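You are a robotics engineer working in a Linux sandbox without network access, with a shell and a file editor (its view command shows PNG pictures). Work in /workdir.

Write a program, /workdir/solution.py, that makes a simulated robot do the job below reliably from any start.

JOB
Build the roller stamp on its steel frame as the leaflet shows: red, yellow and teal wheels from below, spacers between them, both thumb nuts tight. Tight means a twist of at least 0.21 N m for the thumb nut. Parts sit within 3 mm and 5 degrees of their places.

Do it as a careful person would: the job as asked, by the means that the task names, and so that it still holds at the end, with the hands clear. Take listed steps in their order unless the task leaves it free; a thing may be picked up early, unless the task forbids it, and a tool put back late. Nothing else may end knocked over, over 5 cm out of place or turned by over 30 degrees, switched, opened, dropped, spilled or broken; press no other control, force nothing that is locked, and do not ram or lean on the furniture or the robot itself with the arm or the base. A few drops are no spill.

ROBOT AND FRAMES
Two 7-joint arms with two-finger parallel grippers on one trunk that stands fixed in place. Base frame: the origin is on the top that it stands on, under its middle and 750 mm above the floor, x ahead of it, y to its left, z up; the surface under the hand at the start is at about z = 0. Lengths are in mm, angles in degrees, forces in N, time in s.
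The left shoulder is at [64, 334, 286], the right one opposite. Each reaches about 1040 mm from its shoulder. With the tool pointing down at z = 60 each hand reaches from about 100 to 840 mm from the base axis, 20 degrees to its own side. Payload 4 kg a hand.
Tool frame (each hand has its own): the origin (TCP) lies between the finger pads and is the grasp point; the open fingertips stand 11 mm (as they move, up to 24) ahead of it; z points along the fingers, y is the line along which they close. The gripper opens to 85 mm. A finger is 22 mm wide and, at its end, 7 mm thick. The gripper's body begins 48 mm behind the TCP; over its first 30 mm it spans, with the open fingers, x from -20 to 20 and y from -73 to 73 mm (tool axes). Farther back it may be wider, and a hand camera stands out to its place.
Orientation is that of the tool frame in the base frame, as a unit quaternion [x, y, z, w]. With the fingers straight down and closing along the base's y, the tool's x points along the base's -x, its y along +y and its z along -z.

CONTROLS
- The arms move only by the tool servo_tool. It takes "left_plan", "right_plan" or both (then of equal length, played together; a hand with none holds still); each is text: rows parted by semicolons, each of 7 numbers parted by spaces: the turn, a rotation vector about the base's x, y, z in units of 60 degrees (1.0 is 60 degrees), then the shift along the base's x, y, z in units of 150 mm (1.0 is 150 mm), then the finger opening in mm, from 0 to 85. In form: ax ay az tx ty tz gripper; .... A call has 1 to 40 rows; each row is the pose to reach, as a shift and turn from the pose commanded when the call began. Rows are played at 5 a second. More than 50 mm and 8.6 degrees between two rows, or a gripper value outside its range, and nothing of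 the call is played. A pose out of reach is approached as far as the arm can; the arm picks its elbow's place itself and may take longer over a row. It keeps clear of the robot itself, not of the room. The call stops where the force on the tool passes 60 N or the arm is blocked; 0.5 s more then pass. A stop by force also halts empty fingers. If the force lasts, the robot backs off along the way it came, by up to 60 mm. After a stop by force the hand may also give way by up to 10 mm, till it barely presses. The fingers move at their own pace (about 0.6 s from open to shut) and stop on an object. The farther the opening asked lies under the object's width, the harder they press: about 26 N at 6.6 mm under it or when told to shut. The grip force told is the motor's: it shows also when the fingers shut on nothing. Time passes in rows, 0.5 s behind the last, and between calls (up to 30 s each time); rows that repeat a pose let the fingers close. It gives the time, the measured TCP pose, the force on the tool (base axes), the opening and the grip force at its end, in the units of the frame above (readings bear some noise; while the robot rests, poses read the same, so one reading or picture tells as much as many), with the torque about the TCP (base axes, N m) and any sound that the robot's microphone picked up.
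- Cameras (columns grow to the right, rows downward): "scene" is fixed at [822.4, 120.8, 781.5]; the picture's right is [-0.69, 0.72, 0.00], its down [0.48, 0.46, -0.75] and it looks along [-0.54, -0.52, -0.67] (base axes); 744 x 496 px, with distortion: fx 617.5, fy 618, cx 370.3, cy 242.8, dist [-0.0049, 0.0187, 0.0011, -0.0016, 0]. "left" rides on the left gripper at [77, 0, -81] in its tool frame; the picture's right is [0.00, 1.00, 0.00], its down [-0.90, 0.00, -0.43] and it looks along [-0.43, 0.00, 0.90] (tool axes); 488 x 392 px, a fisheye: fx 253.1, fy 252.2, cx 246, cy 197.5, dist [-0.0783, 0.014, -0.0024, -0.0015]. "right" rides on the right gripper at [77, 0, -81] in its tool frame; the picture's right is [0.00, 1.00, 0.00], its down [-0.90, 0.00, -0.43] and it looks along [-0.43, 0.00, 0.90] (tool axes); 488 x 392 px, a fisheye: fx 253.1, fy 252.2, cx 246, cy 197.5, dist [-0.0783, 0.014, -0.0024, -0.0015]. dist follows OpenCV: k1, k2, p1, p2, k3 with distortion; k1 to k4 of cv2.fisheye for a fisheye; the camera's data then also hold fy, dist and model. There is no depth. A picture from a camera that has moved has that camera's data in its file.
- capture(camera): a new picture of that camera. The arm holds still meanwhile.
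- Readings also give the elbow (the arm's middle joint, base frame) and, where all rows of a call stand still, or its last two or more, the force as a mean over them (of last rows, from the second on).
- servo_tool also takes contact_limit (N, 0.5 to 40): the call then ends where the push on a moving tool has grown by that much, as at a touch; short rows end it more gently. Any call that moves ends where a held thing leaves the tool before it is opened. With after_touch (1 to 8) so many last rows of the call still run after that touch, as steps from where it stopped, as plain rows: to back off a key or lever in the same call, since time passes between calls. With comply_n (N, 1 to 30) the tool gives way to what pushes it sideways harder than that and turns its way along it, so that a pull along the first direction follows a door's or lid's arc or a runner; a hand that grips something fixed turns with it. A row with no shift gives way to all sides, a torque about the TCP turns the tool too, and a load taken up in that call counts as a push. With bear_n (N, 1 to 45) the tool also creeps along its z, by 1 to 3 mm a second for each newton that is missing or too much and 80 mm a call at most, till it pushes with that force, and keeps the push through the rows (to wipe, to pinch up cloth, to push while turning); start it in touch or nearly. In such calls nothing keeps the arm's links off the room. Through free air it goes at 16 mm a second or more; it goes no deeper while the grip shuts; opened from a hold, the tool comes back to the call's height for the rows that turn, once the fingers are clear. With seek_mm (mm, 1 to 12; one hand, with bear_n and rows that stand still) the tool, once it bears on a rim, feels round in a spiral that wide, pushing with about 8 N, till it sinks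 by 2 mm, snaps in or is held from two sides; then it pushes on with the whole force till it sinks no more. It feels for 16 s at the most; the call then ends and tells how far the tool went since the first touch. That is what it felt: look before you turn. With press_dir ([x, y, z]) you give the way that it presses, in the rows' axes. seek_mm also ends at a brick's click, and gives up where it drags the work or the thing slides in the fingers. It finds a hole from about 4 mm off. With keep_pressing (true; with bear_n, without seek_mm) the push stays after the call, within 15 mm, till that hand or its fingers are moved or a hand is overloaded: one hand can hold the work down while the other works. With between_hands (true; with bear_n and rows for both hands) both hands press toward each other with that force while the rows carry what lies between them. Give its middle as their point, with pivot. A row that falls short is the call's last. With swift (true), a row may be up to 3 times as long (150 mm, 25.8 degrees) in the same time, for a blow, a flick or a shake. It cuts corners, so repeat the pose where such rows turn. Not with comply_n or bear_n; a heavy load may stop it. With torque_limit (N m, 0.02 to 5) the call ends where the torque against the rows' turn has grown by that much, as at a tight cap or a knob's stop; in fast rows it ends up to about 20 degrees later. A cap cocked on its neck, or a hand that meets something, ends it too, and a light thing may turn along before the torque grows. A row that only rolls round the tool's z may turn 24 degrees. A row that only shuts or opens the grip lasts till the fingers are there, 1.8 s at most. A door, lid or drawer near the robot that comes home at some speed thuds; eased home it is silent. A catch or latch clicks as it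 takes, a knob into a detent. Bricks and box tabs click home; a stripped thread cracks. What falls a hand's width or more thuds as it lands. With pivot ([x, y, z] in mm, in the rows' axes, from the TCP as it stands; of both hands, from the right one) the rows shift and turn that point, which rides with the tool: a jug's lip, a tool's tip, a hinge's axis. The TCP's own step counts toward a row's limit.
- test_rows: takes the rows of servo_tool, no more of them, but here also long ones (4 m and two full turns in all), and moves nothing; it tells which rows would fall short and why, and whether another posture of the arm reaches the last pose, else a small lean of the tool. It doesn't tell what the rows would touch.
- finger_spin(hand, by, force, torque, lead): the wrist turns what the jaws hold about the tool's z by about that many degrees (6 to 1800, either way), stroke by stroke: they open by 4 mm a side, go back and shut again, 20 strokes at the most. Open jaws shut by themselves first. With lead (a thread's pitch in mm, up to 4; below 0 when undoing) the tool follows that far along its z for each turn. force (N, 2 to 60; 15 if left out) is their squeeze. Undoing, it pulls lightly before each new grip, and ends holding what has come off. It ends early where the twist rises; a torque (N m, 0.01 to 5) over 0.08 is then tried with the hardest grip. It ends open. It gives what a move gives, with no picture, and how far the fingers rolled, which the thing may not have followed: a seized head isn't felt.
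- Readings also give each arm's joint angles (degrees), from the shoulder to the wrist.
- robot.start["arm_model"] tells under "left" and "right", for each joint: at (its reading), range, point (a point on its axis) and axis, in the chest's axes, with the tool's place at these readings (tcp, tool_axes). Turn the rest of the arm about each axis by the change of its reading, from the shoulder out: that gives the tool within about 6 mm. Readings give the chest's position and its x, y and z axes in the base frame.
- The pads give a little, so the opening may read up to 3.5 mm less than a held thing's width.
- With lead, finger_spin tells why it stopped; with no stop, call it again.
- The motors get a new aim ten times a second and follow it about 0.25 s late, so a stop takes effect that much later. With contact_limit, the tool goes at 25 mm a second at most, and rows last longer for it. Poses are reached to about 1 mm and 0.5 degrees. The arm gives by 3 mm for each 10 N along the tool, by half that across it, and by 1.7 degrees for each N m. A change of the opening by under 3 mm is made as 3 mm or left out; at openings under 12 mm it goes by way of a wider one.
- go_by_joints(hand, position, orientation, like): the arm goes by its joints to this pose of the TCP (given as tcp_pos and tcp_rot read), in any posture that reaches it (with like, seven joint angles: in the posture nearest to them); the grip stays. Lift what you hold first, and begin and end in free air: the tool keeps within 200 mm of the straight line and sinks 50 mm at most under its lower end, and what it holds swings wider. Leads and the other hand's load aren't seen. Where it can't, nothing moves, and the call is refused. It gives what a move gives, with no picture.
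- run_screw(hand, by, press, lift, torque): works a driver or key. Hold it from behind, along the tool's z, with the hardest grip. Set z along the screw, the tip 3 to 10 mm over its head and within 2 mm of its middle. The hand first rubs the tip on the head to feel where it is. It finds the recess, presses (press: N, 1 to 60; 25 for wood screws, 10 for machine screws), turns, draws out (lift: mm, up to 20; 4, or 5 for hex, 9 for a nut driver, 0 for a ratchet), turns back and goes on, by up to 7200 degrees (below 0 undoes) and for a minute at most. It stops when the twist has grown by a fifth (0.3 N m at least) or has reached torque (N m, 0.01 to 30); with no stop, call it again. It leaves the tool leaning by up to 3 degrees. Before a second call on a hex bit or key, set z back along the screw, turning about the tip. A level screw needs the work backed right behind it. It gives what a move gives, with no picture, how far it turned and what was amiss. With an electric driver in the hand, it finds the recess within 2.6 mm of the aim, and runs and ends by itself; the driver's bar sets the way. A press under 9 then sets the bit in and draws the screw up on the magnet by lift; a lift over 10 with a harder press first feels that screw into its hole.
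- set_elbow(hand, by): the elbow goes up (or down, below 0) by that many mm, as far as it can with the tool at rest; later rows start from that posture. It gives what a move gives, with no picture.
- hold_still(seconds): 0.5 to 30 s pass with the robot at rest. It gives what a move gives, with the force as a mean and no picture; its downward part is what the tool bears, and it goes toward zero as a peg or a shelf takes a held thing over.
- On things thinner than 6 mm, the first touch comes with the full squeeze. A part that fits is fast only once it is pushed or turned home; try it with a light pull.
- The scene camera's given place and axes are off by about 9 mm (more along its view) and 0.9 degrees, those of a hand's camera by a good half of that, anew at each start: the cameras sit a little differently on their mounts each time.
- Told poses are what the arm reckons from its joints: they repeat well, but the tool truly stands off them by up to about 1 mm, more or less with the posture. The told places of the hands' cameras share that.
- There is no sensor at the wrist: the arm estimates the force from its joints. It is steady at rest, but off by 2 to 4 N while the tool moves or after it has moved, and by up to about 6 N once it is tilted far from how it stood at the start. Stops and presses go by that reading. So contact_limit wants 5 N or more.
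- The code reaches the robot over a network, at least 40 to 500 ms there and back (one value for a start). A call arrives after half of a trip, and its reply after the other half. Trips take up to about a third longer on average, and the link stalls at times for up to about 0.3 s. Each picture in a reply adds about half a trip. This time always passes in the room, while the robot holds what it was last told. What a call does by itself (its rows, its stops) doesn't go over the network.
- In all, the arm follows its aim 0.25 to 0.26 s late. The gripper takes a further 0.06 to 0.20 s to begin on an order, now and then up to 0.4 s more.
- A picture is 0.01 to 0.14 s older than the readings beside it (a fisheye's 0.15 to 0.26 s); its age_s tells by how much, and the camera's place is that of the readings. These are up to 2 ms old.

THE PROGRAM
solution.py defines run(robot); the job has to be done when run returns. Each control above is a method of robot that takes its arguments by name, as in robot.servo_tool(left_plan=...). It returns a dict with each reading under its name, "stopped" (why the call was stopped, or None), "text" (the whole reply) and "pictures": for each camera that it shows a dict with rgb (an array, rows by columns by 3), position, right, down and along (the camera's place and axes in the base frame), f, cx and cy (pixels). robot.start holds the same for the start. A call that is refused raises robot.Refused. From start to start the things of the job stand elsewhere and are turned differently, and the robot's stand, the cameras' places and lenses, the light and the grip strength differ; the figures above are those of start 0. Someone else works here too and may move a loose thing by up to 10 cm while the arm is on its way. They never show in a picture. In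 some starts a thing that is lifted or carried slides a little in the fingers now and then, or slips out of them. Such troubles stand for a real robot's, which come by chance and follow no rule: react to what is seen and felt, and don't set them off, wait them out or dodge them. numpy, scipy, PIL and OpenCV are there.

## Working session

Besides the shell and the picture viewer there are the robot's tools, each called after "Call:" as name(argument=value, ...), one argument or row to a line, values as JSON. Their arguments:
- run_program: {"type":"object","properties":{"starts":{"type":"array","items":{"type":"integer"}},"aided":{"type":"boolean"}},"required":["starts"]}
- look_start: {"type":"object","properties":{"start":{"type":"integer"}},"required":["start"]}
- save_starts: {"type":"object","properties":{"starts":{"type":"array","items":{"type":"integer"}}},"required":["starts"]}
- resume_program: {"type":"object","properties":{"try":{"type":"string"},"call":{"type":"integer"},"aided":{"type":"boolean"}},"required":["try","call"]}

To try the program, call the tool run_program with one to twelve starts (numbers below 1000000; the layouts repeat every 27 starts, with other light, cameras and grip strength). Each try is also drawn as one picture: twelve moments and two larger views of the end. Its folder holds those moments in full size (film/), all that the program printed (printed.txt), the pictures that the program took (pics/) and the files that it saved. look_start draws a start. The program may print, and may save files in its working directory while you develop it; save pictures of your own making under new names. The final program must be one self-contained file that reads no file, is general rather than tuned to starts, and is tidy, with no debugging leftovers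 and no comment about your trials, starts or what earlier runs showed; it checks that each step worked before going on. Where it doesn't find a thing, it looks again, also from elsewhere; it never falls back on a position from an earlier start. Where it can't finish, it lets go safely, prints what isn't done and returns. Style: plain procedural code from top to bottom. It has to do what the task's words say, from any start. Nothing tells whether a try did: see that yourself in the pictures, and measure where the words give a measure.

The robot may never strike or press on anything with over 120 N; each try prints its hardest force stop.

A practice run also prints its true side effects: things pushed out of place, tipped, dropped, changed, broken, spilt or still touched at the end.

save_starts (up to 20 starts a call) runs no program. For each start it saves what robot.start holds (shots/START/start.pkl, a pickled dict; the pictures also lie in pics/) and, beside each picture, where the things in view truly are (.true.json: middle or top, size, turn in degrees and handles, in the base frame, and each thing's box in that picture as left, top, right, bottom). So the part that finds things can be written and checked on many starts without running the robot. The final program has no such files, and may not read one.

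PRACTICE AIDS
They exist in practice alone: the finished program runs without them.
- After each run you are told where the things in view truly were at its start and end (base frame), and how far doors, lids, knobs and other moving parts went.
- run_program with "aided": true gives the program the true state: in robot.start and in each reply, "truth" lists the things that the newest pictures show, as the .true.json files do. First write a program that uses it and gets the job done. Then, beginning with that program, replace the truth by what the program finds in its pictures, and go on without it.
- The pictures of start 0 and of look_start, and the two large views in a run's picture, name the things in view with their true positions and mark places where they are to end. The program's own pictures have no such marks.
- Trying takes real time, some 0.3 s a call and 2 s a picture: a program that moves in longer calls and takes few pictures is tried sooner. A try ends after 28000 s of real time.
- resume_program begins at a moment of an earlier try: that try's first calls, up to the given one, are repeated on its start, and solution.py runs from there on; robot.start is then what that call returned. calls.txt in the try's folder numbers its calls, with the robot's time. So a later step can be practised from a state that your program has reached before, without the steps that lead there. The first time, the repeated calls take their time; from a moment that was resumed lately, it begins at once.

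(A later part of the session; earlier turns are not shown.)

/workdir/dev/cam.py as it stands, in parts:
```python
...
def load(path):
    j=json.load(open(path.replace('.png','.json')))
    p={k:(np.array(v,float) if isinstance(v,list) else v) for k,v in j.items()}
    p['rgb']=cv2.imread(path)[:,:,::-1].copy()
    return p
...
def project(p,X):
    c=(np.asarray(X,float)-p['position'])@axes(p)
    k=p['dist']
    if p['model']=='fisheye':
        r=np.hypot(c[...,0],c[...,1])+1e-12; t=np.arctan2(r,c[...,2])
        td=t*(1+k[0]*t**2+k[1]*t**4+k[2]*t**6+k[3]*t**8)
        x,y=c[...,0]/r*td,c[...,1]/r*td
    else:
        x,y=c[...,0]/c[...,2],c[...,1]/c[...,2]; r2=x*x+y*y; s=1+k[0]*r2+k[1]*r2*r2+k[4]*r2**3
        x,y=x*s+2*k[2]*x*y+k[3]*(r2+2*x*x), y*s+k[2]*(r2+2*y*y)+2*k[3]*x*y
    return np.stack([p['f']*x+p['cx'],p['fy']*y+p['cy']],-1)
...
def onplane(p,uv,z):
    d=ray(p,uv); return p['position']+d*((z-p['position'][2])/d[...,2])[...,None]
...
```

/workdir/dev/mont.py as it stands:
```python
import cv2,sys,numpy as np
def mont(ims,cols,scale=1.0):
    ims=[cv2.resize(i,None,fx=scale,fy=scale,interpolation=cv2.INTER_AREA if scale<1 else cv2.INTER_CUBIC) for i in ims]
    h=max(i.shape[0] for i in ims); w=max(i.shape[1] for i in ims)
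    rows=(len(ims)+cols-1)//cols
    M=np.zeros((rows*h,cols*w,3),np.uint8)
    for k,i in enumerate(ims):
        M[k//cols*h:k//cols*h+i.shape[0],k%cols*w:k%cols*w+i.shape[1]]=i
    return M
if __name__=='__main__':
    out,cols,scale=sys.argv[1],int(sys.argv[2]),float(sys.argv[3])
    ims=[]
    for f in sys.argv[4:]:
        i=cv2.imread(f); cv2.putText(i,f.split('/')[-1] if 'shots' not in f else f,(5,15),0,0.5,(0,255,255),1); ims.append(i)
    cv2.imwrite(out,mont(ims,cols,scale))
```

View /workdir/dev/m1.png

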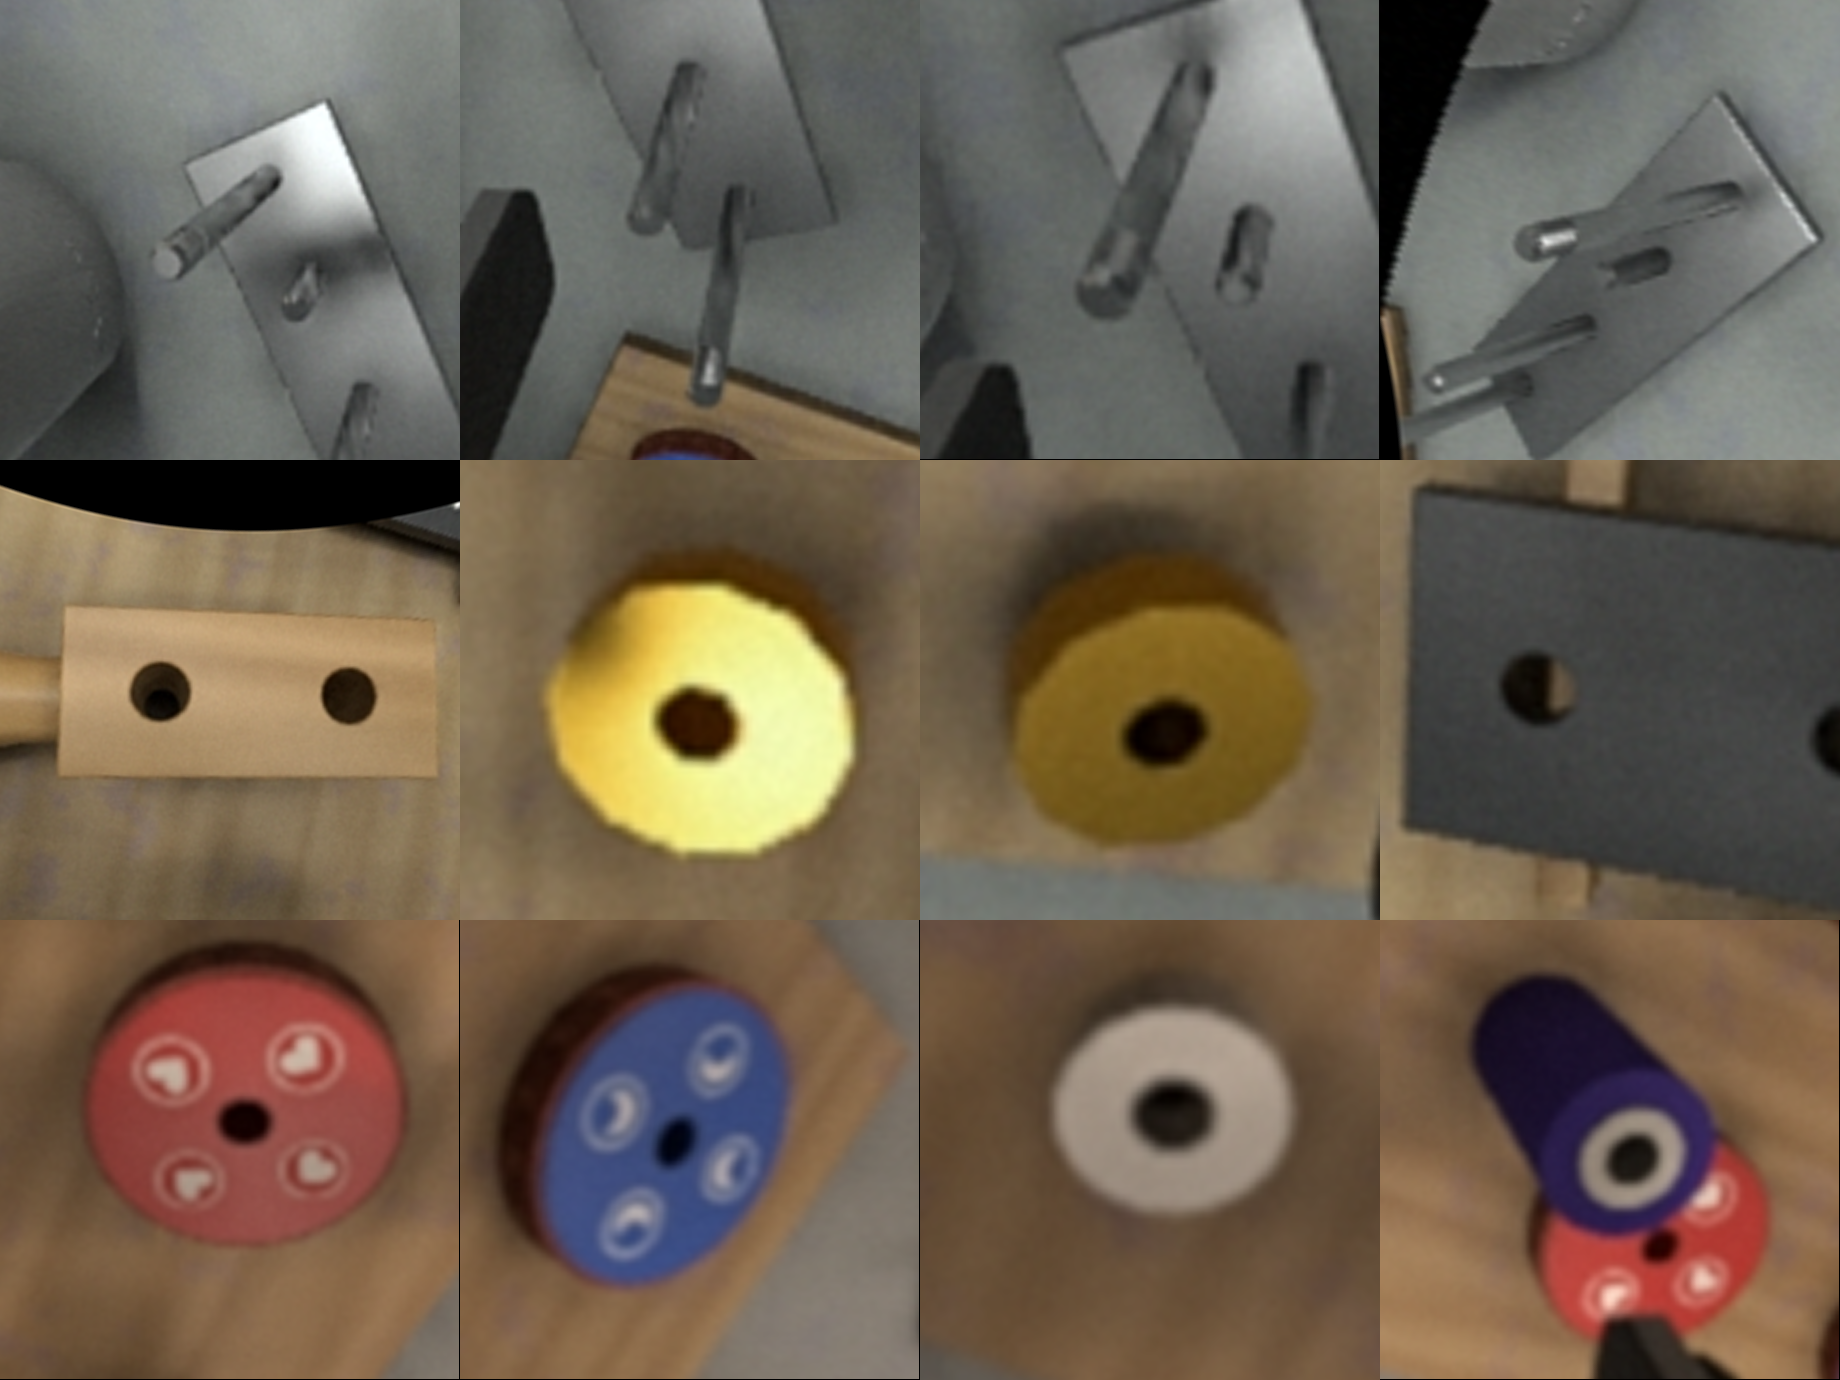

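```bash
cd /workdir; cat > dev/geo.py <<'E'
import cv2
import numpy as np
from scipy.spatial.transform import Rotation

UP = np.array([0.0, 0.0, 1.0])


# ---------------------------------------------------------------- poses (4 x 4, mm and degrees)

def pose_of(place=(0, 0, 0), turn=(0, 0, 0)):
    pose = np.eye(4)
    pose[:3, :3] = Rotation.from_rotvec(turn, degrees=True).as_matrix()
    pose[:3, 3] = place
    return pose


def level(x, y, z, yaw=0.0):
    return pose_of((x, y, z), (0, 0, yaw))


def shifted(pose, by):
    return pose_of(by) @ pose


def inverse(pose):
    return np.linalg.inv(pose)


def carried(pose, points):
    return np.asarray(points, float) @ pose[:3, :3].T + pose[:3, 3]


def turn_between(first, second):
    return Rotation.from_matrix(second[:3, :3] @ first[:3, :3].T).as_rotvec(degrees=True)


def yaw_of(pose):
    return np.degrees(np.arctan2(pose[1, 0], pose[0, 0]))


def tilt_of(pose):
    return np.degrees(np.arccos(np.clip(pose[2, 2], -1, 1)))


def wrapped(angle):
    return (angle + 180) % 360 - 180


def unit(vectors):
    return vectors / (np.linalg.norm(vectors, axis=-1, keepdims=True) + 1e-12)


def apart(first, second):
    return np.linalg.norm(first[:2, 3] - second[:2, 3])

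E
cat > dev/fitter.py <<'E'

# ---------------------------------------------------------------- shapes of the parts

def box(middle, half):
    return {'round': False, 'pose': pose_of(middle), 'half': np.array(half, float)}


def rod(middle, radius, half, turn=(0, 0, 0)):
    return {'round': True, 'pose': pose_of(middle, turn), 'half': np.array([radius, radius, half], float)}


def circle_edge(pose, radius, facing, rim=False):
    """Rows of point, tangent and the normals of the two faces that meet there."""
    angle = np.linspace(0, 2 * np.pi, int(max(20, 2.6 * radius)), endpoint=False)
    out = np.stack([np.cos(angle), np.sin(angle), 0 * angle], 1)
    face = np.tile(facing * UP, (len(out), 1))
    turn = pose[:3, :3].T
    return np.stack([carried(pose, out * radius), np.cross(UP, out) @ turn, face @ turn,
                     (out if rim else face) @ turn], 1)


def box_edges(solid):
    edges, half, axes = [], solid['half'], np.eye(3)
    for k in range(3):
        i, j = (k + 1) % 3, (k + 2) % 3
        if half[k] < 5:
            continue
        for a in (-1, 1):
            for b in (-1, 1):
                for s in np.linspace(2 - half[k], half[k] - 2, int(half[k] / 1.5)):
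                    point = solid['pose'][:3, 3] + s * axes[k] + a * half[i] * axes[i] + b * half[j] * axes[j]
                    edges.append([point, axes[k], a * axes[i], b * axes[j]])
    return np.array(edges)


def shape(solids, rings=(), rims=()):
    """A part made of solids; rings are (x, z, radius, facing) on its faces, rims (z, radius, facing)."""
    edges = [box_edges(s) for s in solids if not s['round']]
    edges += [circle_edge(pose_of((x, 0, z)), r, facing) for x, z, r, facing in rings]
    edges += [circle_edge(pose_of((0, 0, z)), r, facing, True) for z, r, facing in rims]
    return {'solids': solids, 'edges': np.concatenate(edges)}


def ring_shape(radius, half, marks, top=None):
    return shape([rod((0, 0, 0), radius, half)], [(0, s * half, r, s) for r in marks for s in (1, -1)],
                 [(s * half, radius, s) for s in (1, -1)])


def placed(solids, pose):
    return [dict(solid, pose=pose @ solid['pose']) for solid in solids]


def finger_reach(opening):
    """How far the fingertips stand ahead of the TCP."""
    return np.sqrt(57.15 ** 2 - (opening / 2 - 6.2) ** 2) - 33.15


def finger_solids(opening):
    tip, side = finger_reach(opening), opening / 2
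    pads = [box((0, s * (side + 5.5), tip - 19), (12, 6.5, 20)) for s in (-1, 1)]
    backs = [box((0, s * (side + 14), tip - 34), (14, 10, 20)) for s in (-1, 1)]
    return pads + backs + [box((0, 0, tip - 90), (22, side + 36, 50)), rod((0, 0, -110), 42, 50)]


# ---------------------------------------------------------------- cameras

def camera_of(view):
    return view['told'] @ MOUNT[view['hand']]


def pixels_of(view, points):
    local = carried(inverse(camera_of(view)), points)
    across = np.hypot(local[..., 0], local[..., 1]) + 1e-9
    angle = np.arctan2(across, local[..., 2])
    bent = angle * np.polyval([*view['dist'][::-1], 1], angle ** 2)
    return local[..., :2] * (bent / across)[..., None] * view['focal'] + view['centre']


def in_picture(view, points, margin=4):
    camera, pixels = camera_of(view), pixels_of(view, points)
    ahead = unit(points - camera[:3, 3]) @ camera[:3, 2] > np.cos(np.radians(59))
    size = np.array(view['image'].shape[1::-1])
    return ahead & np.all((pixels > margin) & (pixels < size - 1 - margin), -1)


def hidden(points, eye, solids, shrink=0.15):
    """Which points have one of the solids between them and the eye."""
    covered = np.zeros(len(points), bool)
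    for solid in solids:
        back = inverse(solid['pose'])
        start, half = carried(back, points), solid['half'] - shrink
        way = carried(back, eye) - start + 1e-9
        first, second = (-half - start) / way, (half - start) / way
        enter, leave = np.minimum(first, second), np.maximum(first, second)
        if solid['round']:
            a = np.sum(way[:, :2] ** 2, 1)
            b = np.sum(way[:, :2] * start[:, :2], 1)
            root = np.sqrt(np.maximum(b * b - a * (np.sum(start[:, :2] ** 2, 1) - half[0] ** 2), 0))
            enter[:, 0], leave[:, 0] = (-b - root) / a, (-b + root) / a
        covered |= np.maximum(enter.max(1), 0) < np.minimum(leave.min(1), 1)
    return covered


def sampled(image, pixels):
    flat = pixels.reshape(len(pixels), -1, 2).astype(np.float32)
    return cv2.remap(image, flat, None, cv2.INTER_LINEAR).reshape(*pixels.shape[:-1], -1)


# ---------------------------------------------------------------- fitting shapes to edges

def visible_edges(view, form, pose, others=()):
    """Points and tangents, in the part's axes, of the edges and outlines that this view shows."""
    eye = camera_of(view)[:3, 3]
    local_eye = carried(inverse(pose), eye)
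    edges = form['edges']
    sight = unit(local_eye - edges[:, 0])
    found = [edges[np.maximum(np.sum(sight * edges[:, 2], 1), np.sum(sight * edges[:, 3], 1)) > 0.12, :2]]
    for solid in form['solids']:
        x, y, _ = carried(inverse(solid['pose']), local_eye)
        radius, _, half = solid['half']
        if solid['round'] and half > 6.5 and np.hypot(x, y) > 1.5 * radius:
            along = np.linspace(1.5 - half, half - 1.5, int(half / 1.2))
            for angle in np.arctan2(y, x) + np.arccos(radius / np.hypot(x, y)) * np.array([-1, 1]):
                line = np.outer(along, UP) + radius * np.array([np.cos(angle), np.sin(angle), 0])
                found.append(np.stack([carried(solid['pose'], line), np.tile(solid['pose'][:3, 2], (len(line), 1))], 1))
    found = np.concatenate(found)
    points = carried(pose, found[:, 0])
    keep = in_picture(view, points) & ~hidden(found[:, 0], local_eye, form['solids'])
    keep &= ~hidden(points, eye, view['fingers'] + list(others), -0.8)
    return found[keep, 0], found[keep, 1]


def edge_offsets(view, points, tangents, reach):
    """Searches across each edge: its offset in pixels, its contrast, and pixels moved per mm."""
    pixels = pixels_of(view, points)
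    slope = (pixels_of(view, points[:, None] + 0.1 * np.eye(3)) - pixels[:, None]) / 0.1
    along = unit(np.einsum('nk,nkj->nj', tangents, slope))
    across = along[:, ::-1] * [1, -1]
    steps = np.arange(-np.ceil(reach) - 1.5, np.ceil(reach) + 1.6, 0.5)
    line = pixels[:, None] + steps[:, None] * across[:, None]
    profile = sum(sampled(view['image'], line + s * along[:, None]) for s in (-1, 0, 1)) / 3
    rise = np.linalg.norm(profile[:, 4:] - profile[:, :-4], axis=2)
    middle, before, after = rise[:, 1:-1], rise[:, :-2], rise[:, 2:]
    peaks = np.sqrt(middle) * (middle >= before) * (middle >= after) * np.exp(-0.5 * (steps[3:-3] / reach) ** 2)
    best, rows = peaks.argmax(1), np.arange(len(points))
    a, b, c = before[rows, best], middle[rows, best], after[rows, best]
    offset = steps[3:-3][best] + 0.25 * np.clip((c - a) / np.maximum(2 * b - a - c, 1e-6), -1, 1)
    light = np.linalg.norm(profile[rows, best + 3], axis=1)
    contrast = (peaks[rows, best] > 0) * np.maximum(b - 2.5, 0) / (light + 40)
    return offset, contrast, np.einsum('nj,nkj->nk', across, slope)
E
cat > dev/dv.py <<'E'
import sys,json,glob,pickle,time
sys.path.insert(0,'/workdir/dev')
from mont import mont
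for _f in ('geo','fitter'): exec(open(f'/workdir/dev/{_f}.py').read())
MOUNT={'left':np.eye(4),'right':np.eye(4)}
CAM_IN_TOOL=np.eye(4); CAM_IN_TOOL[:3,:3]=np.array([[0,1,0],[-.9031,0,-.4294],[-.4294,0,.9031]]).T; CAM_IN_TOOL[:3,3]=[76.2,0,-81.2]
def loadv(path,opening=85):
    j=json.load(open(path.replace('.png','.json')))
    rgb=cv2.imread(path)[:,:,::-1].copy()
    told=np.eye(4); U,_,V=np.linalg.svd(np.array([j['right'],j['down'],j['along']]).T); told[:3,:3]=U@V; told[:3,3]=j['position']
    tool=told@inverse(CAM_IN_TOOL)
    return dict(hand='left' if 'left' in path else 'right',told=told,rgb=rgb,image=cv2.GaussianBlur(rgb.astype(np.float32),(0,0),0.6),dist=j['dist'],focal=np.array([j['f'],j['fy']]),centre=np.array([j['cx'],j['cy']]),fingers=placed(finger_solids(opening),tool),tool=tool)
def draw(view,items,scale=3,crop=None,others=()):
    im=cv2.resize(view['rgb'][:,:,::-1],None,fx=scale,fy=scale,interpolation=cv2.INTER_CUBIC); allp=[]
    for form,pose in items:
        p,t=visible_edges(view,form,pose,others)
        if not len(p): continue
        px=(pixels_of(view,carried(pose,p))+.5)*scale-.5; allp.append(px)
        for u in px: cv2.circle(im,(int(round(u[0])),int(round(u[1]))),1,(0,255,0),-1)
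    if crop and allp:
        a=np.concatenate(allp); lo=np.maximum(a.min(0)-25,0).astype(int); hi=(a.max(0)+25).astype(int)
        im=im[lo[1]:hi[1],lo[0]:hi[0]]; im=cv2.resize(im,None,fx=crop/max(im.shape),fy=crop/max(im.shape),interpolation=cv2.INTER_AREA)
    return im
E
cat > dev/dims1.py <<'E'
exec(open('/workdir/dev/dv.py').read())
from scipy.optimize import least_squares
import cam
P=[cam.load(f) for f in sorted(glob.glob('runs/004_start9/pics/*left.png'))[1:]]
V=[loadv(f) for f in sorted(glob.glob('runs/004_start9/pics/*left.png'))[1:]]
# hand-picked holes (montage px /1.3)
def m(k,u,v): return (k+1,np.array([(u+.5-634*(k%3))/1.3-.5,(v+.5-510*(k//3))/1.3-.5]))
obs={'p0':(23,[m(0,224,219),m(1,985,96),m(3,201,666),m(4,826,796),m(6,190,1294)]),
'p1':(23,[m(0,306,234),m(1,1057,115),m(3,244,610),m(4,803,742),m(6,167,1238)]),
'p2':(23,[m(0,442,260),m(1,1156,153),m(3,332,519),m(4,767,638),m(6,133,1134)]),
'h0':(62,[m(0,248,406),m(1,1005,283),m(2,1586,91),m(3,351,754),m(4,935,755),m(6,302,1245)]),
'h1':(62,[m(0,308,408),m(1,1068,280),m(2,1706,94),m(3,387,693),m(4,899,695),m(6,265,1184)]),
'n0':(22,[m(1,951,349),m(2,1528,282),m(3,421,816),m(4,1080,713),m(6,447,1209)]),
'n1':(22,[m(1,1035,374),m(2,1665,333),m(3,507,760),m(4,1084,594),m(6,448,1090)])}
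x0=np.r_[np.zeros(6),np.concatenate([cam.onplane(P[o[0][0]],o[0][1],z)[:2] for z,o in obs.values()])]
def f(x):
    MOUNT['left']=pose_of(x[:3],x[3:6])
    return np.concatenate([pixels_of(V[k],np.r_[x[6+2*i:8+2*i],z])-uv for i,(z,o) in enumerate(obs.values()) for k,uv in o])
s=least_squares(f,x0); print(s.x[:6].round(2),s.fun.std()); X=s.x[6:].reshape(-1,2); print(X.round(1))
print(np.linalg.norm(X[1]-X[0]),np.linalg.norm(X[2]-X[0]),np.linalg.norm(X[3]-X[4]), np.linalg.norm(X[0]-[182,-88]))
for k in V[:1]: print(k['tool'].round(3))
E
python3 dev/dims1.py
```

```text
[-0.52 -2.95  1.92  0.05 -0.69  0.26] 0.3849541578423551
[[ 170.9 -140.4]
 [ 179.4 -100.9]
 [ 193.7  -30.8]
 [ 260.5 -132.9]
 [ 259.3 -100.8]
 [ 338.6 -160.7]
 [ 368.9  -95.3]]
40.37467653415356 111.89874590827847 32.190986899265695 53.51336917122597
[[-1.00000e+00  1.00000e-03  0.00000e+00  2.59912e+02]
 [ 1.00000e-03  1.00000e+00  1.00000e-03 -1.00144e+02]
 [-0.00000e+00  1.00000e-03 -1.00000e+00  2.00109e+02]
 [ 0.00000e+00  0.00000e+00  0.00000e+00  1.00000e+00]]
```

```bash
cd /workdir; cat >> dev/fitter.py <<'E'


def edge_terms(view, form, pose, reach, others=()):
    """Points on the visible edges with their offsets, weights and pixel slopes."""
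    local, tangents = visible_edges(view, form, pose, others)
    if len(local) == 0:
        return np.zeros((0, 3)), np.zeros(0), np.zeros(0), np.zeros((0, 3))
    points = carried(pose, local)
    offset, contrast, slope = edge_offsets(view, points, tangents @ pose[:3, :3].T, reach)
    return points, offset, contrast ** 2 / (contrast ** 2 + 0.06 ** 2), slope


def fit(items, views, reaches=(5, 3, 2, 1.3), others=(), mount=None):
    """Moves each item ({'form', 'pose', 'give'}) onto its edges in the views, and with mount that camera too.

    'give' is how far the item may be off along and about its own axes. Sets 'pose', 'match' and 'shown'."""
    count = 6 * len(items) + 6
    give = np.concatenate([item['give'] for item in items] + [(5, 5, 5, 0.8, 0.8, 0.8) if mount else np.zeros(6)])
    prior, moved = 1 / np.maximum(give, 1e-4) ** 2, np.zeros(count)
    for reach in reaches:
        rows, offsets, weights, owners = [], [], [], []
        for k, item in enumerate(items):
            around = list(others) + [s for other in items if other is not item
                                     and apart(other['pose'], item['pose']) < 130
                                     for s in placed(other['form']['solids'], other['pose'])]
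            for view in views:
                points, offset, weight, slope = edge_terms(view, item['form'], item['pose'], reach, around)
                row = np.zeros((len(points), count))
                for first, pose, sign in ((6 * k, item['pose'], 1), (count - 6, camera_of(view), -1)):
                    row[:, first:first + 3] = sign * slope @ pose[:3, :3]
                    row[:, first + 3:first + 6] = sign * np.radians(np.cross(points - pose[:3, 3], slope)) @ pose[:3, :3]
                rows.append(row), offsets.append(offset), weights.append(weight), owners.append(np.full(len(row), k))
        rows, offsets, weights, owners = map(np.concatenate, (rows, offsets, weights, owners))
        step = np.zeros(count)
        for scale in np.array([1, 0.6, 0.35, 0.25, 0.25]) * max(reach, 1.8):
            trust = weights / (1 + ((offsets - rows @ step) / scale) ** 2) ** 2
            step = np.linalg.solve(rows.T @ (rows * trust[:, None]) + np.diag(prior),
                                   rows.T @ (trust * offsets) - prior * moved)
        moved += step
        agree = weights * np.exp(-0.5 * ((offsets - rows @ step) / 0.7) ** 2)
        for k, item in enumerate(items):
            item['pose'] = item['pose'] @ pose_of(step[6 * k:6 * k + 3], step[6 * k + 3:6 * k + 6])
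            item['shown'] = int(np.sum(owners == k))
            item['match'] = np.sum(agree[owners == k]) / (item['shown'] + 5)
        if mount:
            MOUNT[mount] = MOUNT[mount] @ pose_of(step[-6:-3], step[-3:])
    return items
E
cat >> dev/dv.py <<'E'
def fitdims(make,d,pose,views,free,its=6,give=(9,9,0,0,0,9),reach=1.5):
    d=dict(d)
    for it in range(its):
        A,b,w=[],[],[]
        form=make(**d); pert=[make(**{**d,k:d[k]+1e-3}) for k in free]
        for v in views:
            pts,off,wt,sl=edge_terms(v,form,pose,reach*(2 if it<2 else 1))
            if not len(pts): continue
            J=[sl@pose[:3,:3],np.radians(np.cross(pts-pose[:3,3],sl))@pose[:3,:3]]
            for f in pert:
                q=carried(pose,visible_edges(v,f,pose)[0]); D=q[None]-pts[:,None]; n=np.linalg.norm(D,axis=2); j=n.argmin(1); dd=D[np.arange(len(pts)),j]/1e-3; dd[n.min(1)>0.01]=0
                J.append(np.sum(dd*sl,1)[:,None])
            A.append(np.hstack(J)); b.append(off); w.append(wt)
        A,b,w=map(np.concatenate,(A,b,w)); pr=1/np.maximum(np.r_[give,[3]*len(free)],1e-4)**2; s=np.zeros(A.shape[1])
        for sc in (2,1,.6,.5,.5):
            t=w/(1+((b-A@s)/sc)**2)**2; H=A.T@(A*t[:,None])+np.diag(pr); s=np.linalg.solve(H,A.T@(t*b))
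        pose=pose@pose_of(s[:3],s[3:6])
        for k,x in zip(free,s[6:]): d[k]+=x
    print(make.__name__,{k:round(float(d[k]),2) for k in free},pose[:3,3].round(1),round(yaw_of(pose),2),'match',round(np.mean(w*np.exp(-.5*((b-A@s)/.7)**2)),2))
    return d,pose
E
cat > dev/dims2.py <<'E'
exec(open('/workdir/dev/dv.py').read())
V=[loadv(f) for f in sorted(glob.glob('runs/004_start9/pics/*left.png'))[1:]]
VR=[loadv(f) for f in sorted(glob.glob('runs/004_start9/pics/*right.png'))[1:]]
MOUNT['left']=pose_of([-0.52,-2.95,1.92],[0.05,-0.69,0.26])
def plate(L=72,W=24,H=3,a=-53.5,b=-13,c=58.5,ra=5,rb=5,rc=5): return shape([box((0,0,0),(L,W,H))],[(x,H,r,1) for x,r in((a,ra),(b,rb),(c,rc))])
def handle(L=32,W=14,H=27,a=-16,b=16,ra=5,rb=5,gz=0,gr=12,gx=80): return shape([box((0,0,0),(L,W,H)),rod((gx,0,gz),gr,14,(0,90,0))],[(x,H,r,1) for x,r in((a,ra),(b,rb))])
def ring(r=14.8,h=7,m=4,m2=0): return ring_shape(r,h,[m]+([m2] if m2 else []))
def frame(L=72,W=24,H=6,a=-53.5,b=-13,c=26.5,d=58.5,ha=78,hb=66,hc=30,hd=78,ra=4,rb=4,rc=4,rd=4,t=3):
    ps=((a,ha,ra),(b,hb,rb),(c,hc,rc),(d,hd,rd))
    s=shape([box((0,0,H/2),(L,W,H/2))]+[rod((x,0,(H+h-1)/2),r,(h-1-H)/2) for x,h,r in ps],[(x,H,r,1) for x,h,r in ps]+[(x,h,t,1) for x,h,r in ps]); return s
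import inspect
def dflt(f): return {k:v.default for k,v in inspect.signature(f).parameters.items()}
G=(9,9,0,0,0,9); R=(9,9,0,0,0,0)
it=[dict(form=plate(),pose=level(182,-88,20,78.3),give=G),dict(form=handle(),pose=level(259.9,-116.8,35,-87.8),give=G),dict(form=ring(),pose=level(338.6,-160.7,15),give=R),dict(form=ring(),pose=level(369,-95,15),give=R)]
fit(it,V,mount='left'); print(MOUNT['left'][:3,3],turn_between(np.eye(4),MOUNT['left']),[(round(i['match'],2),i['shown']) for i in it])
dp,pp=fitdims(plate,dflt(plate),it[0]['pose'],V,['L','W','a','b','c','ra','rb','rc'])
dh,ph=fitdims(handle,dflt(handle),it[1]['pose'],V,['L','W','a','b','ra','rb','gz','gr'])
for k in (2,3): dn,pn=fitdims(ring,dflt(ring),it[k]['pose'],V,['r','m'],give=R)
df,pf=fitdims(frame,dflt(frame),level(179,-354,0,107),V,['L','W','H','a','b','c','d','ha','hb','hc','hd','ra','rb','rc','rd'],its=8)
W=ring(26,6,4.5)
ir=[dict(form=W,pose=level(*p,14),give=R) for p in ((255,-575),(134,-632),(215,-667),(174,-540))]+[dict(form=ring(12,4.5,4.5),pose=level(*p,12.5),give=R) for p in ((289,-718),(313,-661))]
fit(ir,VR[:7],(10,8,6,4,3,2,1.3),mount='right'); print(MOUNT['right'][:3,3],turn_between(np.eye(4),MOUNT['right']),[(round(i['match'],2),i['shown']) for i in ir])
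for k in range(4): fitdims(ring,dict(r=26,h=6,m=4.5),ir[k]['pose'],VR[:7],['r','m'],give=R)
for k in (4,5): fitdims(ring,dict(r=12,h=4.5,m=4.5),ir[k]['pose'],VR[:7],['r','m'],give=R)
dr,pr=fitdims(ring,dict(r=14,h=26.5,m=4.5,m2=8.5),level(340,-598,34.5),VR[:6],['r','m','m2','h'],give=R)
ims=[draw(V[k],[(frame(**df),pf)],crop=460) for k in (2,5,8,9)]+[draw(V[k],[(handle(**dh),ph)],crop=460) for k in (1,2,3,5)]+[draw(V[1],[(plate(**dp),pp)],crop=460),draw(VR[1],[(W,ir[0]['pose'])],crop=460),draw(VR[4],[(ring(**dr),pr)],crop=460),draw(VR[8],[(frame(**df),pf)],crop=460)]
cv2.imwrite('dev/m1.png',mont(ims,4))
E
time python3 dev/dims2.py
```

```text
[-0.3488902  -3.90741404  1.67100618] [-0.25874536 -0.62170243  0.12514888] [(np.float64(0.8), 1545), (np.float64(0.54), 1163), (np.float64(0.67), 654), (np.float64(0.7), 567)]
plate {'L': 72.02, 'W': 23.94, 'a': -54.1, 'b': -13.42, 'c': 58.08, 'ra': 4.81, 'rb': 4.96, 'rc': 4.81} [181.9 -87.8  20. ] 78.44 match 0.82
handle {'L': 31.96, 'W': 13.83, 'a': -16.01, 'b': 16.15, 'ra': 4.78, 'rb': 4.69, 'gz': 1.45, 'gr': 12.81} [ 259.8 -116.8   35. ] -87.8 match 0.6
ring {'r': 14.7, 'm': 3.89} [ 339.1 -160.6   15. ] 0.0 match 0.68
ring {'r': 14.74, 'm': 3.9} [368.7 -95.   15. ] -0.0 match 0.71
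frame {'L': 72.37, 'W': 24.22, 'H': 2.95, 'a': -54.56, 'b': -14.08, 'c': 25.99, 'd': 58.99, 'ha': 75.95, 'hb': 63.31, 'hc': 26.5, 'hd': 76.32, 'ra': 3.72, 'rb': 4.21, 'rc': 4.13, 'rd': 4.14} [ 178.5 -355.7   -0. ] 106.6 match 0.6
[-2.73456001  2.9478525  -7.95845577] [-0.26713911 -0.07189633 -0.60296318] [(np.float64(0.45), 635), (np.float64(0.48), 493), (np.float64(0.37), 706), (np.float64(0.5), 511), (np.float64(0.68), 340), (np.float64(0.69), 299)]
ring {'r': 24.72, 'm': 4.05} [ 254.8 -575.3   14. ] 0.0 match 0.58
ring {'r': 24.94, 'm': 4.12} [ 134.1 -632.3   14. ] 0.0 match 0.78
ring {'r': 24.72, 'm': 4.11} [ 215.4 -667.3   14. ] 0.0 match 0.74
ring {'r': 24.71, 'm': 4.26} [ 173.7 -540.4   14. ] -0.0 match 0.71
ring {'r': 12.19, 'm': 4.13} [ 289.4 -718.8   12.5] 0.0 match 0.76
ring {'r': 12.21, 'm': 4.03} [ 314.  -661.5   12.5] 0.0 match 0.81
ring {'r': 13.49, 'm': 3.05, 'm2': 9.28, 'h': 25.31} [ 341.3 -599.    34.5] 0.0 match 0.46
real	0m6.850s
user	0m7.432s
sys	0m0.148s
```

View /workdir/dev/m1.png

```text
read_image /workdir/dev/m1.png failed: ret.returncode=1, ret.stderr=b'convert: the picture is 5856x3528 pixels; each side may be at most 4096\n'
```

```bash
cd /workdir; python3 - <<'E'
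import re
s=open('dev/dv.py').read()
s=s.replace("        im=im[lo[1]:hi[1],lo[0]:hi[0]]; im=cv2.resize(","        im=im[lo[1]:hi[1],lo[0]:hi[0]]\n    if crop: im=cv2.resize(")
open('dev/dv.py','w').write(s)
E
python3 dev/dims2.py >/dev/null
```

```text
(no output)
```

View /workdir/dev/m1.png

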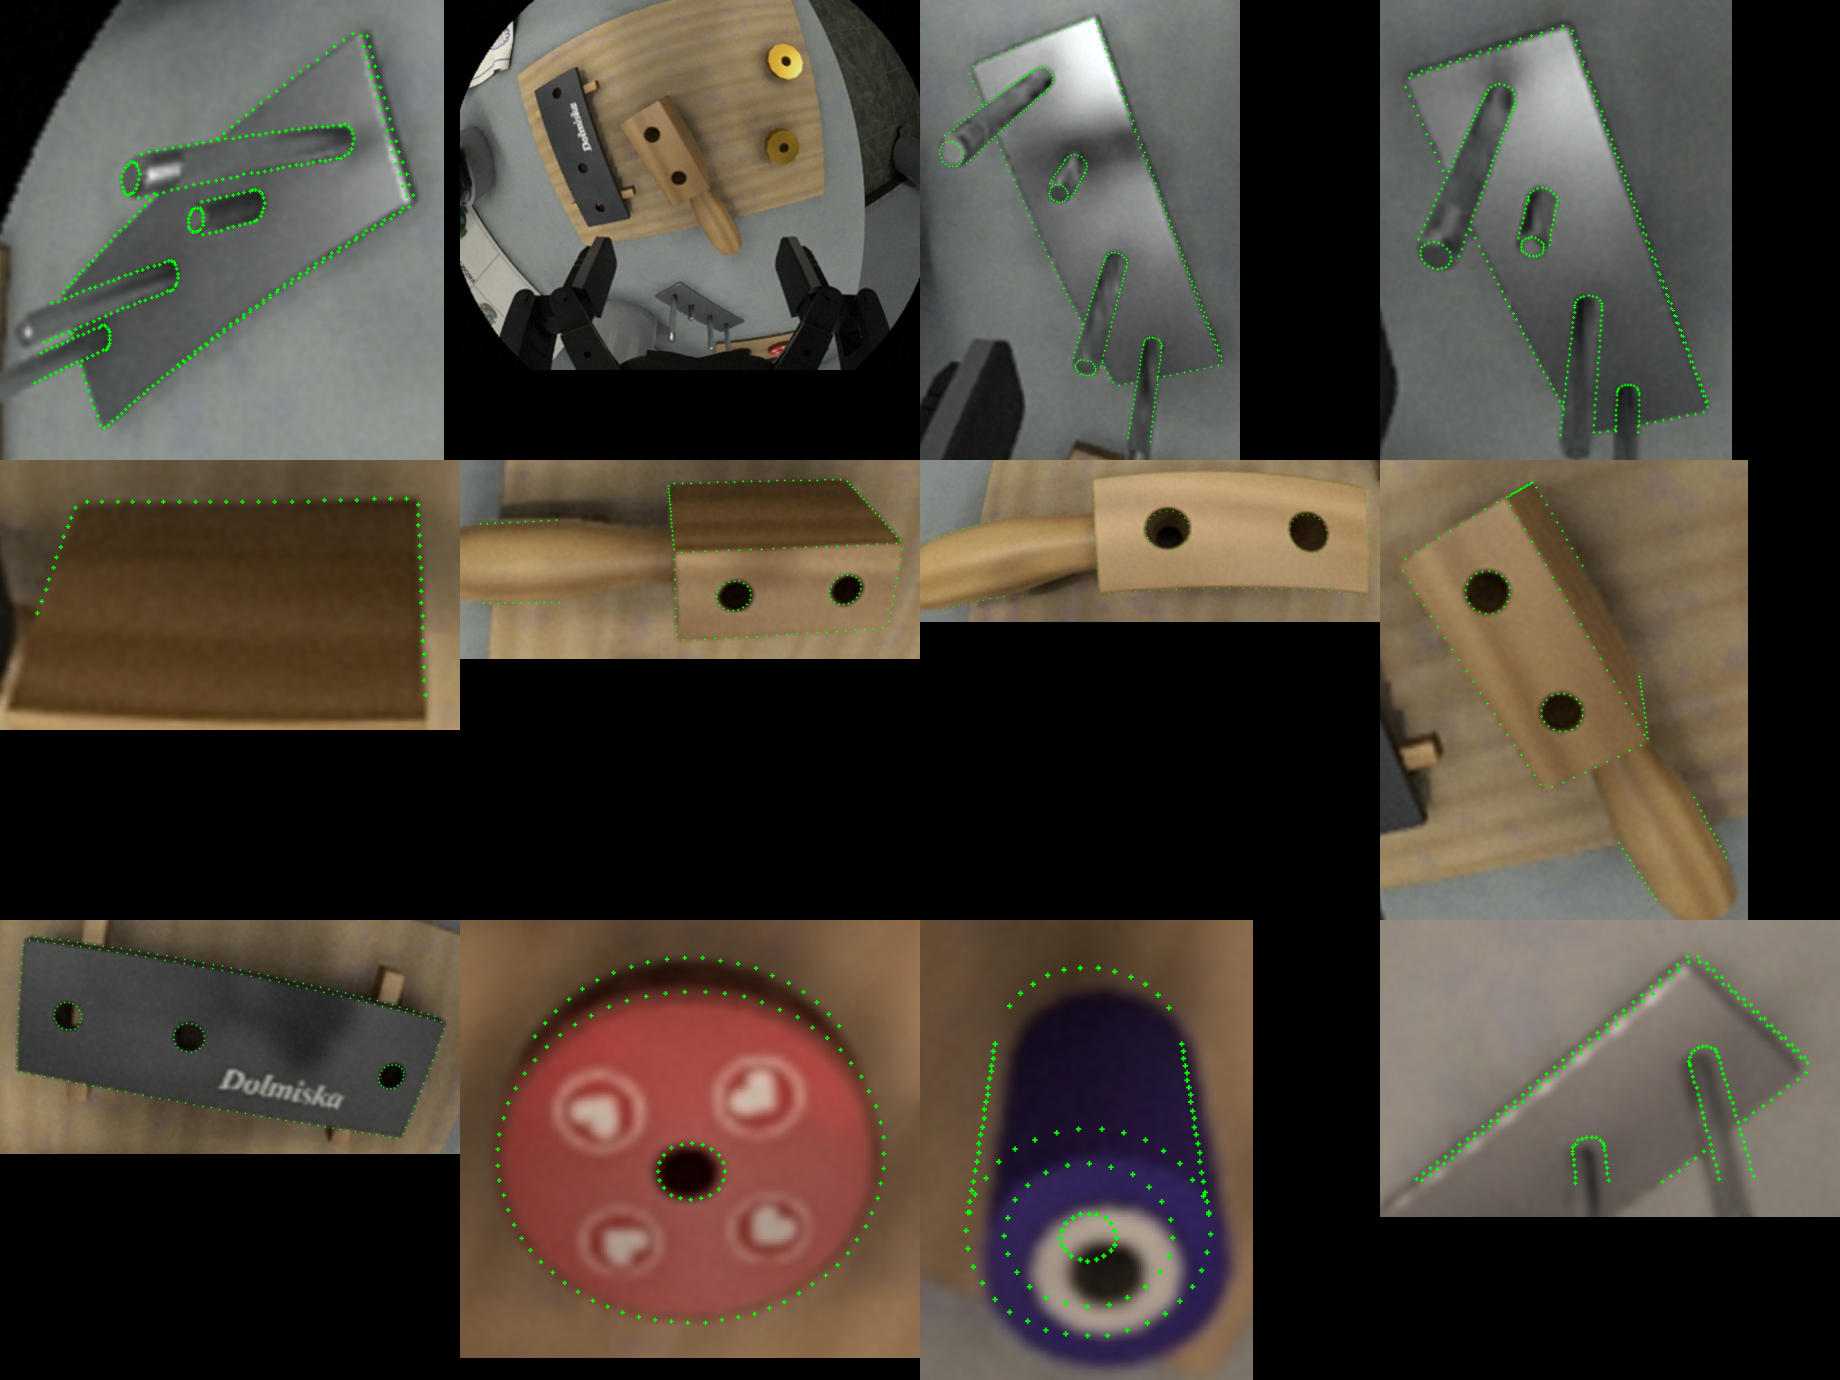

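```bash
cd /workdir; cat > dev/base.py <<'E'
exec(open('/workdir/dev/geo.py').read())
import time
AIM={}; LAST={}
def told(h):
    r=LAST['r']; T=np.eye(4); T[:3,:3]=Rotation.from_quat(r[h+'_tcp_rot']).as_matrix(); T[:3,3]=r[h+'_tcp_pos']; return T
def begin(robot):
    LAST['r']=robot.start; LAST['robot']=robot
    for h in ('left','right'): AIM[h]=told(h)
    LAST['g']={h:min(85,robot.start[h+'_width']) for h in ('left','right')}
def down(p,yaw=0,lean=0):
    return level(*p,yaw)@pose_of(turn=(0,180+lean,0))
def show(h,tag=''):
    r=LAST['r']
    print(tag,h,'t',r['time_s'],'pos',r[h+'_tcp_pos'],'err',(told(h)[:3,3]-AIM[h][:3,3]).round(2),turn_between(AIM[h],told(h)).round(2),'F',r[h+'_force'],'M',r[h+'_moment'],'w',r[h+'_width'],r[h+'_finger_force'],'q',np.round(r[h+'_joint angles']).astype(int).tolist(),r['stopped'])
    for l in r['text'].split('\n'):
        if not l.startswith(('left_','right_','chest','time_s','left joints','right joints')): print('      |',l)
def go(h,T,g=None,step=45,ang=8,rest=0,quiet=False,**kw):
    if g is None: g=LAST['g'][h]
    LAST['g'][h]=g
    rv=turn_between(AIM[h],T); d=T[:3,3]-AIM[h][:3,3]
    n=int(max(1,np.ceil(np.linalg.norm(d)/step),np.ceil(np.linalg.norm(rv)/ang)))
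    plan=';'.join(' '.join('%.6f'%v for v in [*(rv*k/n/60),*(d*k/n/150),g]) for k in list(range(1,n+1))+[n]*rest)
    r=LAST['r']=LAST['robot'].servo_tool(**{h+'_plan':plan},**kw); AIM[h]=T
    if not quiet: show(h,'go')
    if r['stopped']: AIM[h]=told(h)
    return r
def by(h,d,**kw): return go(h,shifted(AIM[h],d),**kw)
def wait(h,s=0.5):
    LAST['r']=LAST['robot'].hold_still(seconds=s); show(h,'wait')
def shot(h):
    r=LAST['robot'].capture(camera=h)
    return r
def truth(r,name):
    return [t for t in r['truth'] if t['name']==name]
E
cat > solution.py <<'E'
exec(open('/workdir/dev/base.py').read())
def run(robot):
    begin(robot)
    h='left'
    wait(h)
    go(h,down((300,-150,200),0)); wait(h); wait(h)
    go(h,down((200,-330,160),17)); wait(h); wait(h)
    for d in ((.3,0,0),(.3,0,0),(0,.3,0),(0,-.6,0),(0,0,-.5),(-2,0,0)):
        by(h,d); wait(h)
    shot(h)
    F=level(178.5,-355.7,0,106.6)
    pin=carried(F,[-13.5,0,0])
    go(h,down((pin[0],pin[1],130),16.6),g=25); shot(h)
    go(h,down((pin[0],pin[1],130),60),g=25); shot(h)
    go(h,down((pin[0],pin[1],130),106.6),g=25); shot(h)
    by(h,(0,0,-70),contact_limit=8); shot(h)
    by(h,(0,0,0),g=0); wait(h)
    by(h,(0,0,10),step=5); wait(h); print(truth(shot(h),'roller frame'))
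    go(h,down((330,-335,70),90),step=20); wait(h); print(truth(shot(h),'roller frame'))
    by(h,(0,0,-16),contact_limit=6,step=2); wait(h)
    by(h,(0,0,0),g=30); by(h,(0,0,70)); print(truth(shot(h),'roller frame'))
    for p,y in (((330,-335,110),0),((330,-290,110),0),((330,-335,110),45),((290,-335,110),90),((300,-300,110),135),((330,-280,110),-40)):
        go(h,down(p,y),g=85,rest=1); shot(h)
    go(h,down((350,-50,250),0))
    h='right'
    go(h,down((330,-500,200),0))
    for p,y in (((330,-335,110),0),((400,-335,100),0),((330,-380,110),45),((330,-400,110),90),((330,-300,110),90),((300,-335,110),135),((290,-335,110),180)):
        go(h,down(p,y),g=85,rest=1); shot(h)
    for g in (85,52,28,0):
        go(h,down((330,-440,45),180),g=g,rest=1); shot(h)
        by(h,(0,0,-40),contact_limit=6,step=2); wait(h); by(h,(0,0,1)); wait(h); by(h,(0,0,1)); wait(h); by(h,(0,0,1)); wait(h)
    by(h,(0,0,100))
    shot('scene')
E
```

```text
(no output)
```

Call:
run_program(
  starts=[9],
  aided=true,
)

```text
start 9: the program ran to its end; ended at 159 s after 111 calls; force stops 0; side effects: none; picture: runs/005_start9/film.png
truly, at the start (base frame, mm): roller frame middle [179.0, -354.0, 39.0], turned 107.0 degrees; red pattern wheel middle [255.0, -575.0, 14.0], turned -38.0 degrees; yellow pattern wheel middle [134.0, -632.0, 14.0], turned 37.0 degrees; teal pattern wheel middle [215.0, -667.0, 14.0], turned -13.0 degrees; spacer middle [289.0, -718.0, 13.0], turned -113.0 degrees; spacer middle [313.0, -661.0, 13.0], turned -113.0 degrees; ink roller middle [340.0, -598.0, 35.0], turned -113.0 degrees; roller handle middle [261.0, -155.0, 35.0], turned -87.0 degrees; cheek plate middle [182.0, -88.0, 20.0], turned 79.0 degrees; thumb nut middle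 [339.0, -160.0, 15.0], turned -101.0 degrees; thumb nut middle [368.0, -94.0, 15.0], turned -19.0 degrees; leaflet middle [-68.0, -624.0, 133.0], turned 88.0 degrees; wheel board middle [235.0, -621.0, 4.0], turned 67.0 degrees; blue pattern wheel middle [174.0, -540.0, 14.0], turned -13.0 degrees; handle board middle [260.0, -103.0, 9.0], turned 79.0 degrees
truly, at the end (base frame, mm): roller frame middle [179.0, -354.0, 39.0], turned 107.0 degrees; red pattern wheel middle [255.0, -575.0, 14.0], turned -38.0 degrees; yellow pattern wheel middle [134.0, -632.0, 14.0], turned 37.0 degrees; teal pattern wheel middle [215.0, -667.0, 14.0], turned -13.0 degrees; spacer middle [289.0, -718.0, 13.0], turned -113.0 degrees; spacer middle [313.0, -661.0, 13.0], turned -113.0 degrees; ink roller middle [340.0, -598.0, 35.0], turned -113.0 degrees; roller handle middle [261.0, -155.0, 35.0], turned -87.0 degrees; cheek plate middle [182.0, -88.0, 20.0], turned 79.0 degrees; thumb nut middle [339.0, -160.0, 15.0], turned -101.0 degrees; thumb nut middle [368.0, -94.0, 15.0], turned -19.0 degrees; blue pattern wheel middle [174.0, -540.0, 14.0], turned -13.0 degrees; wheel board middle [235.0, -621.0, 4.0], turned 67.0 degrees; handle board middle [260.0, -103.0, 9.0], turned 79.0 degrees; napkin middle [159.0, 188.0, 20.0], its own corners [[187.0, 268.0, 0.0], [286.0, 162.0, 0.0], [122.0, 57.0, 0.0], [19.0, 144.0, 0.0]], 36% lying open; leaflet middle [-68.0, -624.0, 133.0], turned 88.0 degrees
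1 -0.1] [0. 0. 0.] F [-1.7, 0.4, 3.3] M [-0.16, -0.1, -0.12] w 28.4 0.1 q [-30, 33, -9, 135, 22, 14, 0] None
go right t 141.6 pos [330.3, -440.5, 26.6] err [ 0.1 -0.2 -0.2] [0. 0. 0.] F [-1.2, 0.5, 2.7] M [-0.14, -0.14, -0.26] w 28.4 0.0 q [-30, 33, -9, 135, 22, 14, 0] None
wait right t 143.0 pos [330.2, -440.5, 26.5] err [ 0.  -0.2 -0.3] [0. 0. 0.] F [-1.3, 0.5, 2.6] M [-0.12, -0.15, -0.23] w 28.4 0.0 q [-30, 33, -9, 135, 22, 14, 0] None
go right t 144.3 pos [329.5, -439.8, 45.2] err [-0.5  0.2  0.2] [0.   0.11 0.46] F [-0.3, 0.4, 2.3] M [-0.07, -0.02, -0.17] w 0.0 27.1 q [-32, 29, -13, 134, 20, 18, 2] None
go right t 148.2 pos [329.7, -439.7, 23.9] err [-0.3  0.3 18.9] [0.   0.11 0.46] F [-1.9, 0.4, 3.6] M [-0.17, -0.24, -0.18] w 0.0 27.6 q [-29, 33, -9, 135, 22, 13, 0] stopped in row 12 (right hand): the force on the tool changed by as much as was asked; the commanded pose now lies on the row's line, as far along as the tool got
      | stopped in row 12 (right hand): the force on the tool changed by as much as was asked; the commanded pose now lies on the row's line, as far along as the tool got
wait right t 149.6 pos [329.7, -439.6, 23.9] err [0.  0.1 0. ] [-0.    0.   -0.11] F [-1.9, 0.6, 3.5] M [-0.15, -0.21, -0.16] w 0.0 27.4 q [-29, 33, -9, 135, 22, 13, 0] None
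go right t 150.7 pos [329.7, -439.6, 25.1] err [0.  0.1 0.2] [-0.    0.   -0.11] F [-1.6, 0.8, 3.4] M [-0.18, -0.15, 0.0] w 0.0 27.5 q [-29, 33, -9, 135, 22, 13, 1] None
wait right t 152.1 pos [329.7, -439.6, 25.0] err [0.  0.1 0.1] [-0.    0.   -0.11] F [-1.5, 1.0, 3.3] M [-0.25, -0.15, -0.02] w 0.0 27.0 q [-29, 33, -9, 135, 22, 13, 1] None
go right t 153.2 pos [329.7, -439.7, 25.9] err [0. 0. 0.] [-0.    0.   -0.11] F [-1.9, 0.7, 2.5] M [-0.16, -0.16, -0.18] w 0.0 27.8 q [-29, 33, -9, 135, 22, 14, 1] None
wait right t 154.5 pos [329.7, -439.7, 25.9] err [0. 0. 0.] [ 0.11  0.   -0.11] F [-1.8, 0.6, 2.9] M [-0.18, -0.14, -0.2] w 0.0 27.6 q [-29, 33, -9, 135, 22, 14, 1] None
go right t 155.6 pos [329.7, -439.4, 26.9] err [0.  0.3 0. ] [-0.    0.   -0.11] F [-1.5, 0.1, 3.1] M [0.0, -0.12, -0.17] w 0.0 27.3 q [-30, 32, -10, 135, 22, 14, 1] None
wait right t 157.0 pos [329.6, -439.4, 26.8] err [-0.1  0.3 -0.1] [ 0.11  0.   -0.11] F [-1.3, -0.1, 2.8] M [0.03, -0.1, -0.15] w 0.0 27.3 q [-30, 32, -10, 135, 22, 14, 1] None
go right t 158.4 pos [329.0, -439.6, 127.1] err [-0.7  0.1  0.2] [-0.11 -0.12  0.  ] F [-1.5, 0.4, 0.4] M [-0.15, -0.26, -0.24] w 0.0 28.0 q [-41, 16, -22, 129, 11, 36, 11] None
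```

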